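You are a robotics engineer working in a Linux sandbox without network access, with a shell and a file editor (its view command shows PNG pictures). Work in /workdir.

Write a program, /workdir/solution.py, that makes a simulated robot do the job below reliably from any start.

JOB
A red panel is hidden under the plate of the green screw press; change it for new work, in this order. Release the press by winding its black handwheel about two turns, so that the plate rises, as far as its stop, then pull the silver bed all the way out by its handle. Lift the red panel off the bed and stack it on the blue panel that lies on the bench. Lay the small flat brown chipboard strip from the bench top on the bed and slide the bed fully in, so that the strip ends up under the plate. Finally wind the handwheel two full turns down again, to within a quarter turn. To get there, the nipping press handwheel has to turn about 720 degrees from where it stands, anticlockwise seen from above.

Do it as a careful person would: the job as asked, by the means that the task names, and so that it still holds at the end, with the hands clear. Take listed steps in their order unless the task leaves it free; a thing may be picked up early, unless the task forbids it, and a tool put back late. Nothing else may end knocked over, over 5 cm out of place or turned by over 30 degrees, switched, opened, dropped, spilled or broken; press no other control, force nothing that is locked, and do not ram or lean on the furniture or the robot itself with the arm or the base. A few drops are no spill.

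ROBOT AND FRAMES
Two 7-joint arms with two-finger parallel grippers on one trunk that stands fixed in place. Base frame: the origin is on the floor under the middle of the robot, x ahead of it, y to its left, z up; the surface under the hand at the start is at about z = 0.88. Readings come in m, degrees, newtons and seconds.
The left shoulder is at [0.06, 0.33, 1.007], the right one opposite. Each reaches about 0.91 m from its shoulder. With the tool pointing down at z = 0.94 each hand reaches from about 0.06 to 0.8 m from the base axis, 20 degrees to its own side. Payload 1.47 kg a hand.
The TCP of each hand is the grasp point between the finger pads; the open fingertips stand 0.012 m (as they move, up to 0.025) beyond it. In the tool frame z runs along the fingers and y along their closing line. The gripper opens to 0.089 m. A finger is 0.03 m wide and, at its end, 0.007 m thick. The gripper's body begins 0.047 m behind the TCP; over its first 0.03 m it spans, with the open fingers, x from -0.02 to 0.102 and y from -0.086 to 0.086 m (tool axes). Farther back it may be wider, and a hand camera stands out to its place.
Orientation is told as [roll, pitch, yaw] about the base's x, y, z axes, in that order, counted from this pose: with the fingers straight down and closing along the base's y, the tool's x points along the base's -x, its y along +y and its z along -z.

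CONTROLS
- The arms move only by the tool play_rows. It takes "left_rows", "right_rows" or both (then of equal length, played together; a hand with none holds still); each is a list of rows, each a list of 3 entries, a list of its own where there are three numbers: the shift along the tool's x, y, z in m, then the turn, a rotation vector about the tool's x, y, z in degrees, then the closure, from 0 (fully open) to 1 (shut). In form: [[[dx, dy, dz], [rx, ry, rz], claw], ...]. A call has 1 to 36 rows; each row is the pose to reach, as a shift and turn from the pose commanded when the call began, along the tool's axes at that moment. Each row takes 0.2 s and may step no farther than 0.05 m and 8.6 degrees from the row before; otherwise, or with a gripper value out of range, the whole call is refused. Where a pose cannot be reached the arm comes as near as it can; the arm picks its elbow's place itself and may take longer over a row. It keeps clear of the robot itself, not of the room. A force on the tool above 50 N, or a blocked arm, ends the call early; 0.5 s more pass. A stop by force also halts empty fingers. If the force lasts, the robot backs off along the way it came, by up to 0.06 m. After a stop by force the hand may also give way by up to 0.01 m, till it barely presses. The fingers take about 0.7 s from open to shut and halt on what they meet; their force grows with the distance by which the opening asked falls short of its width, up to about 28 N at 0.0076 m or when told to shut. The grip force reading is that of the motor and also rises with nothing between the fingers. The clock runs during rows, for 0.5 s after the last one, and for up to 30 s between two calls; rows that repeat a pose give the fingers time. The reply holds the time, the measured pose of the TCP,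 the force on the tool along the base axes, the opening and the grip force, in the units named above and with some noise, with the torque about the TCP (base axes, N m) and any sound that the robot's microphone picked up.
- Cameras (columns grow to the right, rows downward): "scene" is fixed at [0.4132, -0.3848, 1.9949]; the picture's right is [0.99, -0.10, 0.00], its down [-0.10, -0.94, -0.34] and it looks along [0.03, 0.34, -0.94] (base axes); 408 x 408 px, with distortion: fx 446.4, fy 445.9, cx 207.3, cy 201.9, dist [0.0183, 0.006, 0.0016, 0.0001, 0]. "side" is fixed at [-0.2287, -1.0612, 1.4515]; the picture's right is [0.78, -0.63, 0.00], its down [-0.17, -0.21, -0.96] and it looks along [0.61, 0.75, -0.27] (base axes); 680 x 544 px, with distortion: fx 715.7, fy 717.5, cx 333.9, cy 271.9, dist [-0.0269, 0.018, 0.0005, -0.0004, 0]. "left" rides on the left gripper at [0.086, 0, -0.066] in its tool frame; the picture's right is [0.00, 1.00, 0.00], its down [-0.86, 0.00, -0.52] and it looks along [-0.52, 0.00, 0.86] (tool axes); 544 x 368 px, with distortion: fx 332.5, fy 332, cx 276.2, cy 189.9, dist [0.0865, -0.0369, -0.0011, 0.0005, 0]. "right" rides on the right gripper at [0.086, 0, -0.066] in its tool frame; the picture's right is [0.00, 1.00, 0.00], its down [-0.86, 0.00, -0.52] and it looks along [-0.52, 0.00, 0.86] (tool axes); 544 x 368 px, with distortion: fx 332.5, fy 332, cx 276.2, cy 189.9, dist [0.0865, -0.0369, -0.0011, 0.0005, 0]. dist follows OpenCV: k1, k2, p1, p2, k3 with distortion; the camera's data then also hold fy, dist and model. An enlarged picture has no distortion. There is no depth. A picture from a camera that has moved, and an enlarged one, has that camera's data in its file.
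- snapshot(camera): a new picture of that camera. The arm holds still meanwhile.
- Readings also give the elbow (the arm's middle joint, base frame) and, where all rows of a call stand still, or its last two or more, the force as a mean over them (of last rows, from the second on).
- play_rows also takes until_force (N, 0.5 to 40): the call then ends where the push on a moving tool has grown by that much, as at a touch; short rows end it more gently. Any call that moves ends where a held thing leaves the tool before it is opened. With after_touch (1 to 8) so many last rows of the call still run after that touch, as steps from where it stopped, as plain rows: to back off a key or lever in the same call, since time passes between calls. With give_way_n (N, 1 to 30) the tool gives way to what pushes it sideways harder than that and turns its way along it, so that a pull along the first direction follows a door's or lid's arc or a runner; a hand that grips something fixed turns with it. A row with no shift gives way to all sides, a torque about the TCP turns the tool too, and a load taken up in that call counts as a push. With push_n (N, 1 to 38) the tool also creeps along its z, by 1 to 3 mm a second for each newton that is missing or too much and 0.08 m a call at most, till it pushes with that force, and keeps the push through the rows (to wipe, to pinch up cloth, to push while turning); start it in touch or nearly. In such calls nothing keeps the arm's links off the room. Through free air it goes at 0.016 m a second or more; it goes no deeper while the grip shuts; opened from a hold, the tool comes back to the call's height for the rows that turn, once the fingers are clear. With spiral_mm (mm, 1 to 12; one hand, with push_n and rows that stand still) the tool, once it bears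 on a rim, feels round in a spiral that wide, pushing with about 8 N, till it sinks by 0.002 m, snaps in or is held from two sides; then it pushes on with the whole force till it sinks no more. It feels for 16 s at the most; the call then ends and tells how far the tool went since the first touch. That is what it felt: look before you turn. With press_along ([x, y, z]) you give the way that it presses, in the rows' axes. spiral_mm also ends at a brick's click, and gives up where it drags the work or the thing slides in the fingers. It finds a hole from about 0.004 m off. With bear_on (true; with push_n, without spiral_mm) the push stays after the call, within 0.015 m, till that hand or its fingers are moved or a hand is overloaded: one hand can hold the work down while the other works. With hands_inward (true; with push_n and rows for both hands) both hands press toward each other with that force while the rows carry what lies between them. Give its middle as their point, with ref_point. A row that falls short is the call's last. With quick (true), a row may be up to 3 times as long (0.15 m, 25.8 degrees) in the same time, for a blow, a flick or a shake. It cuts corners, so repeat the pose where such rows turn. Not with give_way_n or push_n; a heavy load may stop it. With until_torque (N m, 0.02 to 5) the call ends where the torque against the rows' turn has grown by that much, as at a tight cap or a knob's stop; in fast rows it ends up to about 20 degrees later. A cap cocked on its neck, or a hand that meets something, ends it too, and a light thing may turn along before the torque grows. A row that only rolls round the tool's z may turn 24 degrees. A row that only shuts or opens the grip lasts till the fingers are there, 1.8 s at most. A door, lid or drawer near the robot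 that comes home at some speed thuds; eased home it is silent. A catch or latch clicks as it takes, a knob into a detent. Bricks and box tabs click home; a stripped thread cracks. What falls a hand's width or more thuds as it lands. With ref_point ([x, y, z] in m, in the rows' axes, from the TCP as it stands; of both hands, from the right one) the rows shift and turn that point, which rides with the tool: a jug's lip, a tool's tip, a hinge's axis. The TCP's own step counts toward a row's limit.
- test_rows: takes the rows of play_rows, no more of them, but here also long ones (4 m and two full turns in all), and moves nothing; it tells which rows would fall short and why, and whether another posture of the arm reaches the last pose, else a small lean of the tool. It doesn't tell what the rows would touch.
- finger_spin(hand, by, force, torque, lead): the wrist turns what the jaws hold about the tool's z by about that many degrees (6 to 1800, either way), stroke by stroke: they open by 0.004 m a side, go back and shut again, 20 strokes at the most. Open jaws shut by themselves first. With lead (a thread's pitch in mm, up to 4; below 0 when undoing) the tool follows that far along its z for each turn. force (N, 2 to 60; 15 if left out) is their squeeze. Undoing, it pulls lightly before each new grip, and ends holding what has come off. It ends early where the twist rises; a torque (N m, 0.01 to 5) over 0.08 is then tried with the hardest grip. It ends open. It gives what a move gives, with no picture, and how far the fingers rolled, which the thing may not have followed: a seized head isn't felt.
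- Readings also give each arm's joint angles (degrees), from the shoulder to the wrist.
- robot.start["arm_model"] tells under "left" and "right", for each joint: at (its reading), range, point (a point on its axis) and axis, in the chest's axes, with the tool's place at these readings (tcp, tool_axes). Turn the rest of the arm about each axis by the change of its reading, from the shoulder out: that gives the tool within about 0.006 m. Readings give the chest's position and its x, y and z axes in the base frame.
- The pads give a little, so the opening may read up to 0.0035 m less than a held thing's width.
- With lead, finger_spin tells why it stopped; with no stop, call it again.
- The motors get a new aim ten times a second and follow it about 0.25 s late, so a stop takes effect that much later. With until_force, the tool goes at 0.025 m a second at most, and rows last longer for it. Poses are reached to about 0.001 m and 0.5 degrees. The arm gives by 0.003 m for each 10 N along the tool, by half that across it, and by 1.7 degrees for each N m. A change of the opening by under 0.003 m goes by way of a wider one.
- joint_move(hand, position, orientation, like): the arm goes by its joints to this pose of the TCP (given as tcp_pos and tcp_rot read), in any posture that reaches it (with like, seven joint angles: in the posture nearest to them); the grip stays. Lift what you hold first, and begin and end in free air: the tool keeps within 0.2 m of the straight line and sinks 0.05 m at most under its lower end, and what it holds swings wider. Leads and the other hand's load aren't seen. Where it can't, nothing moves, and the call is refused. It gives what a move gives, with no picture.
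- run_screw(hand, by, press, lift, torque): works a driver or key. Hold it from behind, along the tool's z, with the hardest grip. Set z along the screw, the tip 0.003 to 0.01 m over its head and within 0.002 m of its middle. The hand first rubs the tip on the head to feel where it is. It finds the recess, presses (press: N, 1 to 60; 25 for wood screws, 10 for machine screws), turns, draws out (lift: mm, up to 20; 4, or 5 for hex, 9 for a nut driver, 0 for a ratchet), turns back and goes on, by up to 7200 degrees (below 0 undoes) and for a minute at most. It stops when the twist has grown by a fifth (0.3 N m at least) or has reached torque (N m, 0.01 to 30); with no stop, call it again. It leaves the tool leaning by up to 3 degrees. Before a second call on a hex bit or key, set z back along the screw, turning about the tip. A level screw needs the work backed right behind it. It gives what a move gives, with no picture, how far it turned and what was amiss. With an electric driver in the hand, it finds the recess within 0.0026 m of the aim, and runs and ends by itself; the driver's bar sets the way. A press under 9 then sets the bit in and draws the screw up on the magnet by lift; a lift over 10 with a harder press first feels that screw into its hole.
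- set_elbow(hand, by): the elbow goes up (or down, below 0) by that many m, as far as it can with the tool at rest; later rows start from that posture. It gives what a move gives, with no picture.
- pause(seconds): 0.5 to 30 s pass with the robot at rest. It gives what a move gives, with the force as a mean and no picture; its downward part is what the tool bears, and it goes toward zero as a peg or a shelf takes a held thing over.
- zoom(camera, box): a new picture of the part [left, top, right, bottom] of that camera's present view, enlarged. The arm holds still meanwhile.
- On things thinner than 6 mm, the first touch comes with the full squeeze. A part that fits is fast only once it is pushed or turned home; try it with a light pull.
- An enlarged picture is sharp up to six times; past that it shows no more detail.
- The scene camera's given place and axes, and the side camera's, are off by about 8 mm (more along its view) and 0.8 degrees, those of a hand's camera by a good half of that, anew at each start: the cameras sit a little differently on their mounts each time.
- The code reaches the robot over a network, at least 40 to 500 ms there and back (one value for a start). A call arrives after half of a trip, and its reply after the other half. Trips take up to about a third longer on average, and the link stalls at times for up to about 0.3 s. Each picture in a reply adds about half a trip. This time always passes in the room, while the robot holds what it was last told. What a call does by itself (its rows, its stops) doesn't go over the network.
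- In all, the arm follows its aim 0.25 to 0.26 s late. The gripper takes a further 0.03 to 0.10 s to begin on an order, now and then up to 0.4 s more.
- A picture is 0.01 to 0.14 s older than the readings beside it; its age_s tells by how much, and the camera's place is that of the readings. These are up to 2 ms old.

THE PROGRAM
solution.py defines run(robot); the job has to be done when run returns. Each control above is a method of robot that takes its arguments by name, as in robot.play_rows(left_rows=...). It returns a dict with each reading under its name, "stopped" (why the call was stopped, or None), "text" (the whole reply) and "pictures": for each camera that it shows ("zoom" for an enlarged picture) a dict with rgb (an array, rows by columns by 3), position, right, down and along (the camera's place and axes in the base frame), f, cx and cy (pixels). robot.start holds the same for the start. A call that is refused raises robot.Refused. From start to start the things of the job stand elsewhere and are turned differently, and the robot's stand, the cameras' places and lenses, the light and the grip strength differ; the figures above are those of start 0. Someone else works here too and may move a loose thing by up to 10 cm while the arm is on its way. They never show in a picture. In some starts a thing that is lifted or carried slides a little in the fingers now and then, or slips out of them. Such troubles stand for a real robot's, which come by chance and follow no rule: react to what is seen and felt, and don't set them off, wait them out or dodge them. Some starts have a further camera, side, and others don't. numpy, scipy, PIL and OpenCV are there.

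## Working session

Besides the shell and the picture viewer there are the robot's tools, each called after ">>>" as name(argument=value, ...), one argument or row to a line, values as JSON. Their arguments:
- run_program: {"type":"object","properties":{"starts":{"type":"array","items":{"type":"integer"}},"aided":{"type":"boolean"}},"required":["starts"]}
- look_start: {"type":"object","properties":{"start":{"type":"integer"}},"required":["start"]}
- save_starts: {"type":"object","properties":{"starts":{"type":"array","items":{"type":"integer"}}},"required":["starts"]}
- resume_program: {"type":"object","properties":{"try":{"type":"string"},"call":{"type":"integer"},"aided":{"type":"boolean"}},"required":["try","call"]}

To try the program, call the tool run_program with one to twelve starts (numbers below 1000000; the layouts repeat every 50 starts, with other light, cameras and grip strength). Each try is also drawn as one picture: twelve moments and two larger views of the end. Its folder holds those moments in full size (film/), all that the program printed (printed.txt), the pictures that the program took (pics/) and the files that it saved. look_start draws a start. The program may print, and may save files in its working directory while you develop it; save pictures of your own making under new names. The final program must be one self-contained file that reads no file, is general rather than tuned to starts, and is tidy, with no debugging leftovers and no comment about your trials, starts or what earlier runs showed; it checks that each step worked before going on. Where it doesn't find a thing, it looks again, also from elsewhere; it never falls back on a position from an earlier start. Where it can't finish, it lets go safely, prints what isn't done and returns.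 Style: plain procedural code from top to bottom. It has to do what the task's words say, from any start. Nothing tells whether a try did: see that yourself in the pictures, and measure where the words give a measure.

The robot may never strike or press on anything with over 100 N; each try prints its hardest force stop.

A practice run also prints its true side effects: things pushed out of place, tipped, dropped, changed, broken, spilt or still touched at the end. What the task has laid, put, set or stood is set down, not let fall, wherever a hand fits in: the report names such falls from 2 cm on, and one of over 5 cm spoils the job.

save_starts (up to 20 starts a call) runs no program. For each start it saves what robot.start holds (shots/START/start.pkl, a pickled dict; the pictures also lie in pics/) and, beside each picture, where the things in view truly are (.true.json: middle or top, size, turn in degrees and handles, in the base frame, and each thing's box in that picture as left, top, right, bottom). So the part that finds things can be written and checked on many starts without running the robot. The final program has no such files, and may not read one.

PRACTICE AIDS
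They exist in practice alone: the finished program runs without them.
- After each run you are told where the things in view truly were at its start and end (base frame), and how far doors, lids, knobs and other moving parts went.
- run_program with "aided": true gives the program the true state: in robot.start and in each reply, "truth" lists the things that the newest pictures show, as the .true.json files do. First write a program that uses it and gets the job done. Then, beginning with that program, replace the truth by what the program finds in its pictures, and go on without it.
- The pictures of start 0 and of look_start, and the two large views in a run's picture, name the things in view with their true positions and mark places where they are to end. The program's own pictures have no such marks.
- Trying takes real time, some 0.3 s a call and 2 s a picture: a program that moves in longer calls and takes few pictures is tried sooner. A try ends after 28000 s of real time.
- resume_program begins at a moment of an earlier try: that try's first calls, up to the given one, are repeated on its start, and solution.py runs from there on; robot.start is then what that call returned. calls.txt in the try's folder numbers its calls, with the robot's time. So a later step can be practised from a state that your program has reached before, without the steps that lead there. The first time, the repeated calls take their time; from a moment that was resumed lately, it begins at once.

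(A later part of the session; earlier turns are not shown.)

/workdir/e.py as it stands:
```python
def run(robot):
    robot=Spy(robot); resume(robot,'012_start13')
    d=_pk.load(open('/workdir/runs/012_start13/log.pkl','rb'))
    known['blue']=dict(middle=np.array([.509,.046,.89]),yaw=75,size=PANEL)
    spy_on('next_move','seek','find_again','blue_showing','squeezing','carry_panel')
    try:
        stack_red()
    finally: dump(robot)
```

```bash
cd /workdir && ls && cat build.sh && wc -l p*.py dev.py e.py && cat p1_motion.py p2_camera.py
```

```text
__pycache__
build.sh
dev.py
e.py
kin.py
lib0.py
mont.py
off.py
p1_motion.py
p2_camera.py
p3_find.py
p4_press.py
p5_room.py
p6_panel.py
pics
runs
shots
solution.py
start0
t1.py
t2.py
t3.py
t4.py
t5.py
t6.py
t7.py
t8.py
tab.py
v
cat p[0-9]_*.py dev.py e.py > solution.py; python3 -m py_compile solution.py; date
  212 p1_motion.py
  130 p2_camera.py
  238 p3_find.py
  210 p4_press.py
   94 p5_room.py
  186 p6_panel.py
   48 dev.py
    8 e.py
 1126 total
"""Change the work in the nipping press: wind up, bed out, red panel onto the blue one, strip in, wind down."""
import cv2
import numpy as np
from scipy.ndimage import map_coordinates
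from scipy.optimize import least_squares, minimize
from scipy.spatial.transform import Rotation

HANDS = ("left", "right")
SIDE = {"left": 1.0, "right": -1.0}
UP = np.array([0.0, 0.0, 1.0])
TOOL_DOWN = np.diag([-1.0, 1.0, -1.0])
FULL_OPENING = 0.089
BENCH_HEIGHT = 0.88

# The things of the job, in metres. Heights count from the bench, lengths from the press's screw toward its back.
PANEL = (0.16, 0.11, 0.010)
STRIP = (0.07, 0.03, 0.004)
WHEEL_RADIUS, WHEEL_HEIGHT = 0.10, 0.262
BED_HEIGHT, BED_FRONT, BED_HALF_WIDTH, BED_TRAVEL = 0.042, -0.15, 0.095, 0.15
HANDLE_BAR, HANDLE_HALF_WIDTH = -0.19, 0.045
PLATE_HALF, PLATE_HEIGHT, BASE_HEIGHT = (0.068, 0.09), 0.10, 0.03
NEIGHBOUR_CORNER = (-0.115, 0.24)  # the near right corner of the tall foil press that stands to the left

# What the program knows: the robot, its last reply, the poses commanded, and what the cameras have found.
known = {}


class Trouble(Exception):
    """A step cannot be finished."""


# ---------------------------------------------------------------- geometry

def heading(degrees):
    return np.array([np.cos(np.radians(degrees)), np.sin(np.radians(degrees)), 0.0])


def about(axis, degrees):
    return Rotation.from_rotvec(np.asarray(axis, float) * np.radians(degrees)).as_matrix()


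def wrap(degrees, period=360.0):
    return (degrees + period / 2) % period - period / 2


def tool_axes(yaw, lean=0.0):
    """Fingers down with the camera on the side `yaw`; with `lean` the fingers swing up toward that side."""
    along = heading(yaw) * np.sin(np.radians(lean)) - UP * np.cos(np.radians(lean))
    camera_side = heading(yaw) * np.cos(np.radians(lean)) + UP * np.sin(np.radians(lean))
    return np.column_stack([camera_side, np.cross(along, camera_side), along])


def angle_between(a, b):
    return np.degrees(Rotation.from_matrix(a.T @ b).magnitude())


def shifted(pose, by):
    return pose[0] + by, pose[1]


# ---------------------------------------------------------------- arm model

def arm_frames(hand, joints):
    """The tool's pose and each joint's point and axis at these joint angles."""
    model = known["arm_model"][hand]
    turn, shift = np.eye(3), known["chest"].copy()
    points, axes = [], []
    for point, axis, zero, angle in zip(model["point"], model["axis"], model["at"], joints):
        points.append(turn @ point + shift)
        axes.append(turn @ axis)
        step = cv2.Rodrigues(np.radians(angle - zero) * np.array(axis))[0]
        shift = shift + turn @ (point - step @ point)
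        turn = turn @ step
    return turn @ model["tcp"] + shift, turn @ np.array(model["tool_axes"]).T, np.array(points), np.array(axes)


def shoulder(hand):
    return arm_frames(hand, np.zeros(7))[2][1]


def solve_arm(hand, pose, seed=None):
    """Joint angles for a pose, elbow up and well inside the joint ranges, or None where it is out of reach."""
    low, high = np.array(known["arm_model"][hand]["range"]).T + [[10], [-10]]
    low[3] = 32
    if seed is None:
        reach = pose[0] - 0.2 * pose[1][:, 2] - shoulder(hand)
        seed = [-SIDE[hand] * np.degrees(np.arctan2(reach[1], reach[0])), 15, 0, 85, 0, 50, 0]
    joints = np.array(seed, float)
    for count in range(60):
        position, axes, joint_points, joint_axes = arm_frames(hand, joints)
        miss = np.r_[pose[0] - position, 0.3 * cv2.Rodrigues(pose[1] @ axes.T)[0].ravel()]
        if count > 10 and np.linalg.norm(miss) < 5e-4:
            return joints
        jacobian = np.vstack([np.cross(joint_axes, position - joint_points).T, 0.3 * joint_axes.T])
        inverse = jacobian.T @ np.linalg.inv(jacobian @ jacobian.T + 1e-4 * np.eye(6))
        step = np.degrees(inverse @ miss)
        if count < 20:
            step -= 0.3 * (np.eye(7) - inverse @ jacobian)[:, 2] * joints[2]
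        joints = np.clip(joints + step * min(1.0, 15 / max(np.abs(step).max(), 1e-9)), low, high)
    return None


# ---------------------------------------------------------------- moving

def measured(hand):
    reply = known["reply"]
    axes = Rotation.from_euler("xyz", reply[hand + "_tcp_rot"], degrees=True).as_matrix() @ TOOL_DOWN
    return np.array(reply[hand + "_tcp_pos"]), axes


def force(hand):
    reply = known["reply"]
    return np.array(reply.get(hand + "_mean force", reply[hand + "_wrist_force"]))


def opening(hand):
    return known["reply"][hand + "_gripper_width"]


def settle(hands=HANDS):
    """Let the arms come to rest and take their measured poses as the commanded ones."""
    known["reply"] = known["robot"].pause(seconds=0.5)
    for hand in hands:
        known["aim"][hand] = measured(hand)


def nearest_on(route, position):
    """The pose along a route that lies nearest to this position."""
    poses = [(place, end[1]) for start, end in zip(route, route[1:]) for place in np.linspace(start[0], end[0], 30)]
    return min(poses, key=lambda pose: np.linalg.norm(pose[0] - position))


def play(routes, step=0.045, turn=8.3, **options):
    """Lead the hands through their routes together; returns why the motion ended early, or None.

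    A route is a list of poses (position, axes); a third entry sets the opening from there on.
    """
    rows = {hand: [] for hand in routes}
    last = {hand: known["aim"][hand] for hand in routes}
    width = {hand: known["width"][hand] for hand in routes}
    for goals in zip(*routes.values()):
        count = 1
        for hand, goal in zip(routes, goals):
            count = max(count, np.linalg.norm(goal[0] - last[hand][0]) / step,
                        angle_between(goal[1], last[hand][1]) / turn)
        count = int(np.ceil(count - 1e-6))
        for hand, goal in zip(routes, goals):
            position, axes = last[hand]
            swing = Rotation.from_matrix(axes.T @ goal[1]).as_rotvec()
            width[hand] = goal[2] if len(goal) > 2 else width[hand]
            for part in np.arange(1, count + 1) / count:
                rows[hand].append((position + part * (goal[0] - position),
                                   axes @ Rotation.from_rotvec(part * swing).as_matrix(), width[hand]))
            last[hand] = goal[:2]
    for first in range(0, len(next(iter(rows.values()))), 36):
        batch = {hand: rows[hand][first:first + 36] for hand in routes}
        arguments = {}
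        for hand in routes:
            origin, axes = known["aim"][hand]
            arguments[hand + "_rows"] = [
                [(axes.T @ (p - origin)).tolist(), Rotation.from_matrix(axes.T @ r).as_rotvec(degrees=True).tolist(),
                 float(np.clip(1 - w / FULL_OPENING, 0, 1))] for p, r, w in batch[hand]]
        reply = known["reply"] = known["robot"].play_rows(**arguments, **options)
        ended = reply["stopped"] or ("out of reach" if "out of reach" in reply["text"] else None)
        for hand in routes:
            if "on the row's line" in reply["text"]:
                known["aim"][hand] = nearest_on([known["aim"][hand]] + batch[hand], measured(hand)[0])
            else:
                known["aim"][hand] = measured(hand) if ended else batch[hand][-1][:2]
            known["width"][hand] = batch[hand][-1][2]
            if ended and len({row[2] for row in batch[hand]}) > 1:
                known["width"][hand] = opening(hand)
        if ended:
            return ended
    return None


def travel(routes, **options):
    """A motion through free air, which has to arrive."""
    ended = play(routes, **options)
    if ended:
        raise Trouble("a hand did not get through: " + ended)


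def set_opening(hand, width):
    play({hand: [(*known["aim"][hand], width)]})


def repose(hand, pose):
    """Take the arm by its joints to a pose high over the bench, in its regular posture."""
    joints = solve_arm(hand, pose)
    if joints is None:
        raise Trouble("the %s arm does not reach its place" % hand)
    angles = Rotation.from_matrix(pose[1] @ TOOL_DOWN).as_euler("xyz", degrees=True)
    known["reply"] = known["robot"].joint_move(hand=hand, position=pose[0].tolist(), orientation=angles.tolist(),
                                               like=joints.tolist())
    known["aim"][hand] = measured(hand)


def rest_pose(hand):
    return np.array([0.42, 0.30 * SIDE[hand], 1.22]), tool_axes(0, 25)


def wake(robot):
    start = robot.start
    known.clear()
    known.update(robot=robot, reply=start, arm_model=start["arm_model"], chest=np.array(start["chest position"]))
    known["aim"] = {hand: measured(hand) for hand in HANDS}
    known["width"] = {hand: opening(hand) for hand in HANDS}
    known["mount"] = {hand: np.zeros(6) for hand in HANDS}
    known.update(bench=BENCH_HEIGHT, pulled=0.0, wound=0.0)


# ---------------------------------------------------------------- cameras

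def as_view(camera, picture):
    """A picture, with the part that the hand's own fingers cover marked as unseen."""
    view = dict(picture, camera=camera, rgb=np.asarray(picture["rgb"], np.float32))
    view["axes"] = np.column_stack([picture["right"], picture["down"], picture["along"]])
    view["seen"] = np.ones(view["rgb"].shape[:2], np.uint8)
    if camera in HANDS:
        position, axes = measured(camera)
        half = opening(camera) / 2
        for side in (-1, 1):
            corners = [[x, side * (half + y), z] for x in (-0.018, 0.018)
                       for y, z in ((-0.003, 0.029 - 0.25 * half), (0.013, 0.029 - 0.25 * half),
                                    (-0.003, -0.04), (0.03, -0.04))]
            outline = project(view, position + np.array(corners) @ axes.T, np.zeros(6))
            cv2.fillConvexPoly(view["seen"], cv2.convexHull(np.clip(outline, -2000, 2000).astype(np.int32)), 0)
    return view


def look(camera):
    return as_view(camera, known["robot"].snapshot(camera=camera)["pictures"][camera])


def camera_place(view, error=None):
    """The camera's position and axes, corrected by the error of its mount."""
    if error is None:
        error = known["mount"].get(view["camera"], np.zeros(6))
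    return view["position"] + view["axes"] @ error[:3], view["axes"] @ cv2.Rodrigues(error[3:])[0]


def project(view, points, error=None):
    position, axes = camera_place(view, error)
    local = (points - position) @ axes
    depth = np.maximum(local[..., 2], 1e-3)
    x, y = np.clip(local[..., 0] / depth, -1.25, 1.25), np.clip(local[..., 1] / depth, -1.0, 1.0)
    k1, k2, p1, p2, k3 = view.get("dist", np.zeros(5))
    r2 = x * x + y * y
    radial = 1 + r2 * (k1 + r2 * (k2 + r2 * k3))
    u = x * radial + 2 * p1 * x * y + p2 * (r2 + 2 * x * x)
    v = y * radial + 2 * p2 * x * y + p1 * (r2 + 2 * y * y)
    return np.stack([view["cx"] + view["f"] * u, view["cy"] + view.get("fy", view["f"]) * v], -1)


def colours(view, points):
    """The colour that the view shows at each of these points in the room; NaN where it does not see them."""
    pixels = project(view, points).reshape(-1, 2).astype(np.float32)
    count = len(pixels)
    pixels = np.resize(pixels, (count // 1024 + 1, 1024, 2))
    rgb = cv2.remap(view["rgb"], pixels, None, cv2.INTER_LINEAR, borderMode=cv2.BORDER_REPLICATE).reshape(-1, 3)
    seen = cv2.remap(view["seen"], pixels, None, cv2.INTER_NEAREST).ravel()
    rgb[seen == 0] = np.nan
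    return rgb[:count].reshape(points.shape)


def plane_grid(low, high, z, cell):
    """Points of a level plane, as a picture whose rows run along x and whose columns run along y."""
    x, y = np.meshgrid(np.arange(low[0], high[0], cell), np.arange(low[1], high[1], cell), indexing="ij")
    return np.stack([x, y, np.full_like(x, z)], -1)


def texture(rgb):
    """Fine grain of a top view as an 8-bit picture, and where it shows bare wood."""
    seen = np.isfinite(rgb[..., 0])
    rgb = np.nan_to_num(rgb) + 1
    wood = seen & (rgb[..., 0] > 1.2 * rgb[..., 2]) & (rgb[..., 0] < 1.45 * rgb[..., 1]) & (rgb[..., 1] > 50)
    wood = cv2.morphologyEx(wood.astype(np.uint8), cv2.MORPH_CLOSE, np.ones((3, 3)))
    grey, weight = np.log(rgb.sum(-1)), wood.astype(np.float32)
    smooth = cv2.GaussianBlur(grey * weight, (0, 0), 6) / (cv2.GaussianBlur(weight, (0, 0), 6) + 1e-6)
    grain = cv2.GaussianBlur((grey - smooth) * weight, (0, 0), 1.0)
    return np.clip(128 + 900 * grain, 0, 255).astype(np.uint8), cv2.erode(wood, np.ones((15, 15)))


def shared_marks(first, second, grid, reach):
    """Marks in the wood that two top views both show: where each of them puts them."""
    (image_a, wood_a), (image_b, wood_b) = first, second
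    marks = cv2.goodFeaturesToTrack(image_a, 80, 0.02, 14, mask=wood_a & wood_b, blockSize=9)
    pairs = []
    for column, row in ([] if marks is None else marks[:, 0].astype(int)):
        border = 12 + reach
        if min(row, column, image_a.shape[0] - 1 - row, image_a.shape[1] - 1 - column) < border:
            continue
        patch = image_a[row - 12:row + 13, column - 12:column + 13]
        around = image_b[row - border:row + border + 1, column - border:column + border + 1]
        match = cv2.matchTemplate(around, patch, cv2.TM_CCOEFF_NORMED)
        i, j = np.unravel_index(match.argmax(), match.shape)
        if match[i, j] < 0.7 or min(i, j) == 0 or max(i, j) == 2 * reach:
            continue
        fine = [0.5 * (a - c) / (a - 2 * b + c - 1e-9) for a, b, c in (match[i - 1:i + 2, j], match[i, j - 1:j + 2])]
        slip = (np.array([i, j]) - reach + fine) * (grid[1, 0, 0] - grid[0, 0, 0])
        pairs.append((grid[row, column], grid[row, column] + np.r_[slip, 0]))
    return np.array(pairs).reshape(-1, 2, 3)


def calibrate(views):
    """Find the errors of the hand cameras' mounts and the bench's height, so that all views of the wood agree."""
    guess = np.r_[known["mount"]["left"], known["mount"]["right"], known["bench"]]
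    spread = np.r_[np.tile([0.005] * 3 + [0.009] * 3, 2), 0.005]
    usual = np.r_[np.zeros(12), BENCH_HEIGHT]
    agreeing = 0
    for reach in (20, 5):
        grid = plane_grid((0.2, -0.62), (0.8, 0.62), known["bench"], 0.0015)
        tops = [texture(colours(view, grid)) for view in views]
        links = []
        for a in range(len(views)):
            for b in range(a):
                marks = shared_marks(tops[a], tops[b], grid, reach)
                if len(marks) >= 4:
                    places = camera_place(views[a]), camera_place(views[b])
                    links.append([(views[index], (marks[:, end] - places[end][0]) @ places[end][1])
                                  for end, index in enumerate((a, b))])

        def misses(values):
            mounts = {"left": values[:6], "right": values[6:12]}
            result = [0.0005 * (values - usual) / spread]
            for link in links:
                spots = []
                for view, rays in link:
                    position, axes = camera_place(view, mounts[view["camera"]])
                    rays = rays @ axes.T
                    spots.append(position[:2] + rays[:, :2] * (values[12] - position[2]) / rays[:, 2:])
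                result.append((spots[0] - spots[1]).ravel())
            return np.concatenate(result)

        for scale in (0.004, 0.0006):
            guess = least_squares(misses, guess, loss="cauchy", f_scale=scale, x_scale=spread).x
        known["mount"], known["bench"] = {"left": guess[:6], "right": guess[6:12]}, guess[12]
        agreeing = np.sum(np.abs(misses(guess)[13:]).reshape(-1, 2).max(1) < 0.001)
    return agreeing
```

```bash
cd /workdir && cat p3_find.py p4_press.py
```

```text
# ---------------------------------------------------------------- finding things

def ramp(value, zero, one):
    return np.clip((value - zero) / (one - zero), 0, 1)


def mean_of_seen(values, axis=0, otherwise=np.nan):
    values = np.asarray(values)
    count = np.isfinite(values).sum(axis)
    return np.where(count > 0, np.nansum(values, axis) / np.maximum(count, 1), otherwise)


def on_press(along, across, height, press=None):
    """Points given in the press's own axes, in the base frame."""
    x, y, yaw = known["press"] if press is None else press
    along, across, height = (np.asarray(value, float)[..., None] for value in (along, across, height))
    return np.array([x, y, known["bench"]]) + along * heading(yaw) + across * heading(yaw + 90) + height * UP


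def press_axes(points):
    """The inverse of on_press: along, across and height of points of the base frame."""
    return np.moveaxis((points - on_press(0, 0, 0)) @ about(UP, known["press"][2]), -1, 0)


def over_bed(points, margin=0.0):
    along, across, _ = press_axes(points)
    return (along > BED_FRONT - known["pulled"] - margin) & (np.abs(across) < BED_HALF_WIDTH + margin)


def black_tube(views, middles, directions, radius, margin):
    """How well a black tube runs through these points: black inside its silhouette, something else outside."""
    scores = []
    for view in views:
        sideways = np.cross(directions, middles - view["position"])
        sideways /= np.linalg.norm(sideways, axis=-1, keepdims=True)
        edges = []
        for sign in (-1, 1):
            inner = np.log(colours(view, middles + sign * (radius - margin) * sideways) + 15)
            outer = np.log(colours(view, middles + sign * (radius + margin) * sideways) + 15)
            tint = np.abs(inner[..., 0] - inner[..., 1]) + np.maximum(inner[..., 1] - inner[..., 2], 0)
            black = ramp(inner[..., 1], np.log(165), np.log(115)) * ramp(tint, 0.2, 0.08)
            step = outer - inner
            edges.append(black * np.tanh(np.maximum(step.mean(-1), 0) + 2 * np.ptp(step, axis=-1)))
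        scores.append(np.sqrt(edges[0] * edges[1]))
    return np.nansum(scores, (0, -1)) / np.maximum(np.isfinite(scores).sum((0, -1)), middles.shape[-2])


def wheel_score(views, centres, margin=0.003):
    outward = np.array([heading(angle) for angle in range(0, 360, 10)])
    return black_tube(views, centres[..., None, :] + WHEEL_RADIUS * outward, np.cross(UP, outward), 0.0085, margin)


def handle_score(views, press, pulled):
    along = np.r_[np.full(9, HANDLE_BAR), np.tile(HANDLE_BAR + np.array([0.012, 0.018, 0.024]), 2)]
    across = np.r_[np.linspace(-0.033, 0.033, 9), np.repeat([-HANDLE_HALF_WIDTH, HANDLE_HALF_WIDTH], 3)]
    directions = np.array([heading(press[2] + 90)] * 9 + [heading(press[2])] * 6)
    return black_tube(views, on_press(along - pulled, across, BED_HEIGHT, press), directions, 0.005, 0.003)


def polish(score, guess, steps):
    """The top of `score` near `guess`."""
    simplex = np.vstack([guess, guess + np.diag(steps)])
    best = minimize(lambda values: -score(values), guess, method="Nelder-Mead",
                    options=dict(initial_simplex=simplex, xatol=1e-4, fatol=1e-4, maxfev=250))
    return best.x, -best.fun


def find_press(views):
    """The place of the press's screw and its turn (x, y, yaw), from its handwheel and the bed's handle."""
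    centres = plane_grid((0.55, -0.4), (0.95, 0.4), known["bench"] + WHEEL_HEIGHT, 0.007).reshape(-1, 3)
    centre = centres[wheel_score(views, centres, 0.005).argmax()]
    place, _ = polish(lambda xy: wheel_score(views, np.r_[xy, centre[2]]), centre[:2], [0.004, 0.004])
    yaw = max(np.arange(-40, 40, 0.5), key=lambda trial: handle_score(views, (*place, trial), 0.0))

    def scores(values):
        return wheel_score(views, np.r_[values[:2], centre[2]]), handle_score(views, values * [1, 1, 200], 0.0)

    values, _ = polish(lambda trial: sum(scores(trial)), np.r_[place, yaw / 200], [0.002] * 3)
    return values * [1, 1, 200] if min(scores(values)) > 0.25 else None


def find_bed(views):
    """How far the bed is pulled out."""
    places = np.arange(-0.01, BED_TRAVEL + 0.01, 0.001)
    scores = [handle_score(views, known["press"], pulled) for pulled in places]
    return places[np.argmax(scores)] if max(scores) > 0.3 else None


def find_peg(view):
    """The angle of the wheel's wooden peg, anticlockwise from the press's front."""
    angles = np.arange(-180.0, 180.0)
    turns = np.radians(angles)[:, None]
    line = on_press(-WHEEL_RADIUS * np.cos(turns), -WHEEL_RADIUS * np.sin(turns),
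                    WHEEL_HEIGHT + np.linspace(0.02, 0.085, 12))
    sideways = np.cross(line - view["position"], UP)
    sideways /= np.linalg.norm(sideways, axis=-1, keepdims=True)

    def brown(offset):
        red, green, blue = np.moveaxis(np.log(colours(view, line + offset * sideways) + 5), -1, 0)
        return np.nan_to_num(ramp(red - green, 0.24, 0.36) * ramp((green - blue) / (np.abs(red - green) + 0.05), 0.3, 0.5))

    scores = (brown(-0.007) + brown(0) + brown(0.007) - brown(-0.015) - brown(0.015)).mean(1) / 3
    scores = np.convolve(np.r_[scores[-3:], scores, scores[:3]], np.ones(7) / 7, "valid")
    return angles[scores.argmax()] if scores.max() > 0.4 else None


def wood_colour(view):
    """The logarithm of the bench's colour in this view."""
    rgb = np.log(view["rgb"][view["seen"] > 0][::7] + 5)
    warmth, redness = rgb[:, 0] - rgb[:, 2], rgb[:, 0] - rgb[:, 1]
    wood = (warmth > 0.2) & (warmth < 0.8) & (redness < 0.28) & (rgb[:, 1] > np.log(70))
    return np.median(rgb[wood], 0) if wood.sum() > 200 else np.log([200, 175, 135])


def likeness(kind, view, grid):
    """How much each point of a level plane looks like that thing, from 0 to 1; NaN where that cannot be told."""
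    rgb = np.log(colours(view, grid) + 5)
    under_bed = known["bench"] + BED_HEIGHT - grid[..., 2:]
    if under_bed.max() > 0 and kind != "wood":
        sight = view["position"] - grid
        rgb[over_bed(grid + sight * under_bed / sight[..., 2:], 0.005)] = np.nan
    red, green, blue = np.moveaxis(rgb, -1, 0)
    reddish = ramp(red - green, 0.28, 0.5) * ramp((green - blue) / (np.abs(red - green) + 0.05), 0.55, 0.35)
    if kind == "red":
        return reddish
    if kind == "blue":
        return np.where(reddish > 0.3, np.nan, ramp(blue - red, 0.06, 0.26))
    red, green, blue = np.moveaxis(rgb - wood_colour(view), -1, 0)
    greyness = blue - (red + green) / 2
    if kind == "wood":
        return ramp(np.abs(greyness), 0.18, 0.12) * ramp(np.abs(red - green), 0.16, 0.1) * ramp(green, -1.0, -0.8)
    alike = ramp(greyness, 0.035, 0.105) * ramp(greyness, 0.29, 0.22) * ramp(red - green, -0.16, -0.11)
    return np.where(green < -0.75, np.nan, alike)


def outline(size, spacing):
    """Points round a rectangle about the origin, and the outward direction at each."""
    points, outward = [], []
    for axis in (0, 1):
        count = int(size[1 - axis] / spacing)
        for sign in (-1, 1):
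            for along in (np.arange(count) + 0.5) / count - 0.5:
                points.append(np.roll([sign * size[axis] / 2, along * size[1 - axis]], axis))
                outward.append(np.roll([sign, 0.0], axis))
    return np.array(points), np.array(outward)


def fit_flat(kind, size, views, middle, yaw):
    """Fit the thing's outline near a guess: its middle, its yaw, how clear its edges are and the share of them seen."""
    reach = np.hypot(*size[:2]) / 2 + 0.025
    grid = plane_grid(middle[:2] - reach, middle[:2] + reach, middle[2], 0.001)
    alike = mean_of_seen([likeness(kind, view, grid) for view in views])
    points, outward = outline(size, 0.004)

    def edges(values, depths):
        """The step in likeness across the outline; `values` are x, y, yaw / 1000 and the blur that widens it."""
        turn = about(UP, values[2] * 1000)[:2, :2]
        samples = []
        for depth in np.r_[-depths, depths] + values[3]:
            cells = (values[:2] + (points + depth * outward) @ turn.T - grid[0, 0, :2]) * 1000
            samples.append(map_coordinates(alike, cells.T, order=1, cval=np.nan))
        return np.mean(samples[:len(depths)], 0) - np.mean(samples[len(depths):], 0)

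    values = np.r_[middle[:2], yaw / 1000, 0.0]
    for depths in (np.array([0.002, 0.005, 0.008]), np.array([0.001, 0.002, 0.003])):
        values, _ = polish(lambda trial: np.nan_to_num(edges(trial, depths)).mean() - (trial[3] / (0.1 * size[1])) ** 2,
                           values, [0.002, 0.002, 0.003, -0.001])
    contrast = edges(values, np.array([0.003, 0.004]))
    return dict(middle=np.r_[values[:2], middle[2]], yaw=wrap(values[2] * 1000, 180), size=size,
                clear=float(mean_of_seen(contrast, otherwise=0)), share=np.isfinite(contrast).mean())


def find_flat(kind, views, floor, near=None, within=0.16, least=0.45):
    """A flat oblong thing that lies on the level `floor`; its `middle` is that of its top face."""
    size, cell = (STRIP, 0.002) if kind == "strip" else (PANEL, 0.004)
    low, high = ((0.12, -0.7), (0.78, 0.7)) if near is None else (near[:2] - within - 0.1, near[:2] + within + 0.1)
    grid = plane_grid(low, high, floor + size[2], cell)
    alike = mean_of_seen([likeness(kind, view, grid) for view in views]).astype(np.float32)
    inside_map, outside_map = np.nan_to_num(alike, nan=0.3), np.nan_to_num(alike, nan=0.15)
    reach = int(np.hypot(*size[:2]) / 2 / cell) + 5
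    offsets = np.stack(np.mgrid[-reach:reach + 1, -reach:reach + 1], -1) * cell
    yaws, scores = np.arange(0, 180, 7.5), []
    for yaw in yaws:
        beyond = (np.abs(offsets @ about(UP, yaw)[:2, :2]) - np.array(size[:2]) / 2).max(-1)
        inner, outer = beyond < -0.5 * cell, (beyond > 0.5 * cell) & (beyond < 4 * cell)
        scores.append(cv2.filter2D(inside_map, -1, np.float32(inner / inner.sum()))
                      - cv2.filter2D(outside_map, -1, np.float32(outer / outer.sum())))
    best, best_yaw = np.max(scores, 0), yaws[np.argmax(scores, 0)]
    if near is not None:
        best[np.linalg.norm(grid[..., :2] - near[:2], axis=-1) > within] = 0
    fits = []
    for _ in range(4):
        index = np.unravel_index(best.argmax(), best.shape)
        if best[index] < 0.3:
            break
        fits.append(fit_flat(kind, size, views, grid[index], best_yaw[index]))
        best[np.linalg.norm(grid - grid[index], axis=-1) < size[0] / 2] = 0
    fits = [fit for fit in fits if fit["clear"] > least and fit["share"] > 0.4]
    return best_fit(fits)


def best_fit(fits):
    return max(filter(None, fits), key=lambda fit: fit["clear"] * np.sqrt(fit["share"]), default=None)


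def find_lying(kind, views):
    """One of the loose things of the job, be it on the bench, on the bed or on a panel."""
    fits = [find_flat(kind, views, known["bench"])]
    if kind == "red" and fits[0]:
        fits.append(find_flat(kind, views, known["bench"] + PANEL[2], fits[0]["middle"], 0.02))
    fits.append(find_flat(kind, views, known["bench"] + BED_HEIGHT, on_press(-known["pulled"], 0, 0)))
    if fits[-1] and not over_bed(fits[-1]["middle"]):
        fits.pop()
    return best_fit(fits)


def floor_of(thing):
    return thing["middle"][2] - thing["size"][2]


def on_bed(thing):
    return floor_of(thing) > known["bench"] + BED_HEIGHT / 2


def find_again(kind, views, thing):
    """The thing once more, from close by; None where it is no longer about where it was."""
    return find_flat(kind, views, floor_of(thing), thing["middle"], 0.015)


def bare_room(views):
    """A function that tells how far points on the bench are from anything that is not bare wood."""
    cell = 0.005
    grid = plane_grid((0.1, -0.75), (0.8, 0.75), known["bench"], cell)
    covered = np.uint8(np.nan_to_num([likeness("wood", view, grid) for view in views]).max(0) < 0.5)
    room = cell * cv2.distanceTransform(1 - cv2.morphologyEx(covered, cv2.MORPH_OPEN, np.ones((4, 4))), cv2.DIST_L2, 3)
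    return lambda points: map_coordinates(room, ((np.atleast_2d(points) - grid[0, 0]) / cell).T[:2], order=1)


# ---------------------------------------------------------------- first look

def rest(hands=HANDS):
    """Raise the hands straight up and take them to their resting places, open."""
    routes = {}
    for hand in hands:
        position, axes = known["aim"][hand]
        routes[hand] = [(np.r_[position[:2], max(position[2], known["bench"] + 0.12)], axes),
                        (*rest_pose(hand), FULL_OPENING)]
    travel(routes)
    for hand in hands:
        regular = solve_arm(hand, rest_pose(hand))
        if np.abs(regular - known["reply"][hand + "_joint angles"]).max() > 45:
            repose(hand, rest_pose(hand))


def survey():
    """Look over the bench with both hand cameras, calibrate them, and find the press."""
    pictures = known["robot"].start["pictures"]
    views = [as_view(hand, pictures[hand]) for hand in HANDS if hand in pictures]
    for hand in HANDS:
        repose(hand, rest_pose(hand))
    views += [look(hand) for hand in HANDS]
    first_of_press = len(views)
    for sideways, turned in ((0.0, 0), (0.07, 10), (-0.07, -10)):
        for (x, y, z), yaw, lean in (((0.53, 0.17, 1.31), 12, 62), ((0.46, 0.17, 1.11), 15, 45)):
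            travel({hand: [(np.array([x, y * SIDE[hand] + sideways, z]), tool_axes(turned - yaw * SIDE[hand], lean),
                            FULL_OPENING)] for hand in HANDS})
            views += [look(hand) for hand in HANDS]
        if calibrate(views) >= 60:
            known["press"] = find_press(views[first_of_press:])
            if known["press"] is not None:
                return views
    raise Trouble("the press was not found")


def seek(*kinds):
    """Look over the bench for the loose things, from further places as long as one of `kinds` is not seen."""
    views = []
    for along, y, height, lean in ((-0.30, 0.21, 0.33, 22), (-0.37, 0.15, 0.24, 25), (-0.30, 0.37, 0.27, 15),
                                   (-0.27, 0.13, 0.20, 15)):
        x, _, z = on_press(along, 0, height)
        travel({hand: [(np.array([x, y * SIDE[hand], z]), tool_axes(0, lean), FULL_OPENING)] for hand in HANDS})
        settle()
        views += [look(hand) for hand in HANDS]
        found = {kind: find_lying(kind, views) for kind in ("red", "blue", "strip")}
        if all(found[kind] for kind in kinds):
            break
    known.update({kind: thing for kind, thing in found.items() if thing}, bare_room=bare_room(views), views=views)
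    return found


# ---------------------------------------------------------------- the handwheel

def wheel_hands():
    """The hand that turns the wheel, which is the one from the farther shoulder, and the hand that watches."""
    return HANDS if known["press"][1] < -0.005 else HANDS[::-1]


def rim_pose(angle, clear=0.0):
    """The hand, level, with the rim between its fingers at this angle from the front, or `clear` outside it.

    It points straight at the press, not along its arm, so that the wrist stays well bent all through a stroke.
    """
    side = SIDE[wheel_hands()[0]]
    radius = WHEEL_RADIUS + 0.002 + clear
    position = on_press(-radius * np.cos(np.radians(angle)), -radius * np.sin(np.radians(angle)), WHEEL_HEIGHT)
    yaw = known["press"][2] + 2 * side + 0.1 * angle
    return position, np.column_stack([heading(yaw - 90 * side), -side * UP, heading(yaw)])


def wheel_standby(angle=0.0):
    return shifted(rim_pose(angle, 0.1), 0.04 * UP)


def watch_pose(aside=0.0):
    side = SIDE[wheel_hands()[1]]
    return on_press(-0.25, side * (0.16 + aside), 0.45), tool_axes(known["press"][2] - side * (31 + 150 * aside), 80)


def read_wheel():
    """Bring the count of how far the wheel has been turned up to date, from where its peg is seen."""
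    hand = wheel_hands()[1]
    for aside in (0.0, 0.05, -0.05):
        if np.linalg.norm(known["aim"][hand][0] - watch_pose(aside)[0]) > 0.01:
            travel({hand: [(*watch_pose(aside), FULL_OPENING)]})
        peg = find_peg(look(hand))
        if peg is not None:
            known["wound"] += wrap(peg - known.get("peg", peg))
            known["peg"] = peg
            return
    raise Trouble("the handwheel's peg is not to be seen")


def angle_on_rim(hand):
    offset = on_press(0, 0, 0) - known["aim"][hand][0]
    return wrap(np.degrees(np.arctan2(offset[1], offset[0])) - known["press"][2])


def off_rim(hand):
    """The route by which the hand opens and draws straight out from the wheel."""
    position, axes = known["aim"][hand]
    if np.linalg.norm(position - on_press(0, 0, WHEEL_HEIGHT)) > WHEEL_RADIUS + 0.045:
        return []
    return [(position, axes, 0.045), (rim_pose(angle_on_rim(hand), 0.055)[0], axes)]


def take_rim(hand, angle):
    route, now = off_rim(hand), angle_on_rim(hand)
    route += [rim_pose(part, 0.055) for part in np.linspace(now, angle, int(abs(angle - now) / 15) + 2)[1:]]
    route += [rim_pose(angle, 0.025), rim_pose(angle, 0.008), rim_pose(angle), (*rim_pose(angle), 0.012)]
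    return play({hand: route}) is None and 0.012 < opening(hand) < 0.024


def feel_for_stop(hand, last):
    """Turn the held wheel slowly on, up to the angle `last`; True where it is held up twice at the same place."""
    while last - angle_on_rim(hand) > 3:
        begun = angle_on_rim(hand)
        ended = play({hand: [rim_pose(angle) for angle in np.arange(begun + 2, last + 0.1, 2.0)]}, until_force=14)
        if not ended or "force" not in ended:
            return False
        if angle_on_rim(hand) - begun < 2.5:
            return True
    return False


def wind(degrees, to_stop):
    """Turn the wheel by its rim, stroke by stroke, by `degrees` anticlockwise, and on to its stop if asked.

    The strokes keep to the front of the wheel, where the lower finger is clear of the press's crossbar.
    """
    hand, watcher = wheel_hands()
    way = np.sign(degrees)
    first, last = -40 * way, 40 * way
    rest()
    travel({watcher: [(*watch_pose(), FULL_OPENING)], hand: [(*wheel_standby(), 0.045)]})
    read_wheel()
    goal = known["wound"] + degrees
    at_stop, idle = False, 0
    while not (at_stop if to_stop else way * (goal - known["wound"]) < 8):
        before = known["wound"]
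        remaining = way * (goal - before)
        if idle == 4 or remaining < -120:
            raise Trouble("the handwheel does not turn as it should")
        start = first
        if abs(wrap(known["peg"] - start)) < 33:
            start = known["peg"] + 33 * way
        span = float(np.clip(remaining - 10 * to_stop, 0, way * (last - start)))
        if take_rim(hand, start):
            angles = start + way * np.linspace(0, span, int(span / 12) + 2)[1:]
            ended = play({hand: [rim_pose(angle) for angle in angles]}) if span > 0 else None
            if to_stop and not ended:
                at_stop = feel_for_stop(hand, min(last, start + span + 36))
            if ended:
                travel({hand: off_rim(hand)})
                settle()
        read_wheel()
        at_stop = at_stop and way * (goal - known["wound"]) < 45
        idle = idle + 1 if way * (known["wound"] - before) < 4 else 0
    travel({hand: off_rim(hand) + [wheel_standby(angle_on_rim(hand)), wheel_standby()]})
    read_wheel()
    if abs(goal - known["wound"]) > (120 if to_stop else 30):
        raise Trouble("the handwheel did not stay where it was turned to")
    rest()


# ---------------------------------------------------------------- the bed

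def handle_pose(pulled):
    """A hand from above with the bar of the bed's handle between its fingers."""
    yaw = known["press"][2]
    axes = about(heading(yaw + 90), -12) @ tool_axes(yaw + 90)
    return on_press(HANDLE_BAR - pulled, 0, BED_HEIGHT) - 0.009 * axes[:, 2], axes


def read_bed(hand="right"):
    """See how far the bed is out, from over its handle."""
    for aside in (0.0, 0.05, -0.05):
        position, axes = handle_pose(known["pulled"])
        travel({hand: [(position + [-0.04, aside, 0.14], axes, 0.07)]})
        pulled = find_bed([look(hand)])
        if pulled is not None:
            known["pulled"] = pulled
            return pulled
    raise Trouble("the bed's handle is not to be seen")


def slide_bed(goal, hand="right"):
    """Slide the bed by its handle till it is `goal` out; at either end it is eased against its stop."""
    to_stop = goal in (0.0, BED_TRAVEL)
    for _ in range(4):
        pulled = read_bed(hand)
        way = np.sign(goal - pulled) if not to_stop else (1 if goal else -1)
        travel({hand: [(*shifted(handle_pose(pulled), 0.03 * UP), 0.032)]})
        arrived = False
        if not play({hand: [handle_pose(pulled)]}, step=0.005, until_force=8):
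            set_opening(hand, 0.0)
            if 0.005 < opening(hand) < 0.016:
                near = goal - way * 0.01 * to_stop
                arrived = way * (near - pulled) <= 0 or not play({hand: [handle_pose(near)]}, step=0.015)
                if arrived and to_stop:
                    arrived = bool(play({hand: [handle_pose(goal + way * 0.012)]}, step=0.002, until_force=14))
        position, axes = known["aim"][hand]
        known["pulled"] = (handle_pose(0)[0] - position) @ heading(known["press"][2])
        travel({hand: [(position, axes, 0.032), (position + 0.04 * UP, axes)]})
        if abs(read_bed(hand) - goal) < 0.005 and arrived:
            return
    raise Trouble("the bed does not slide to where it should")
```

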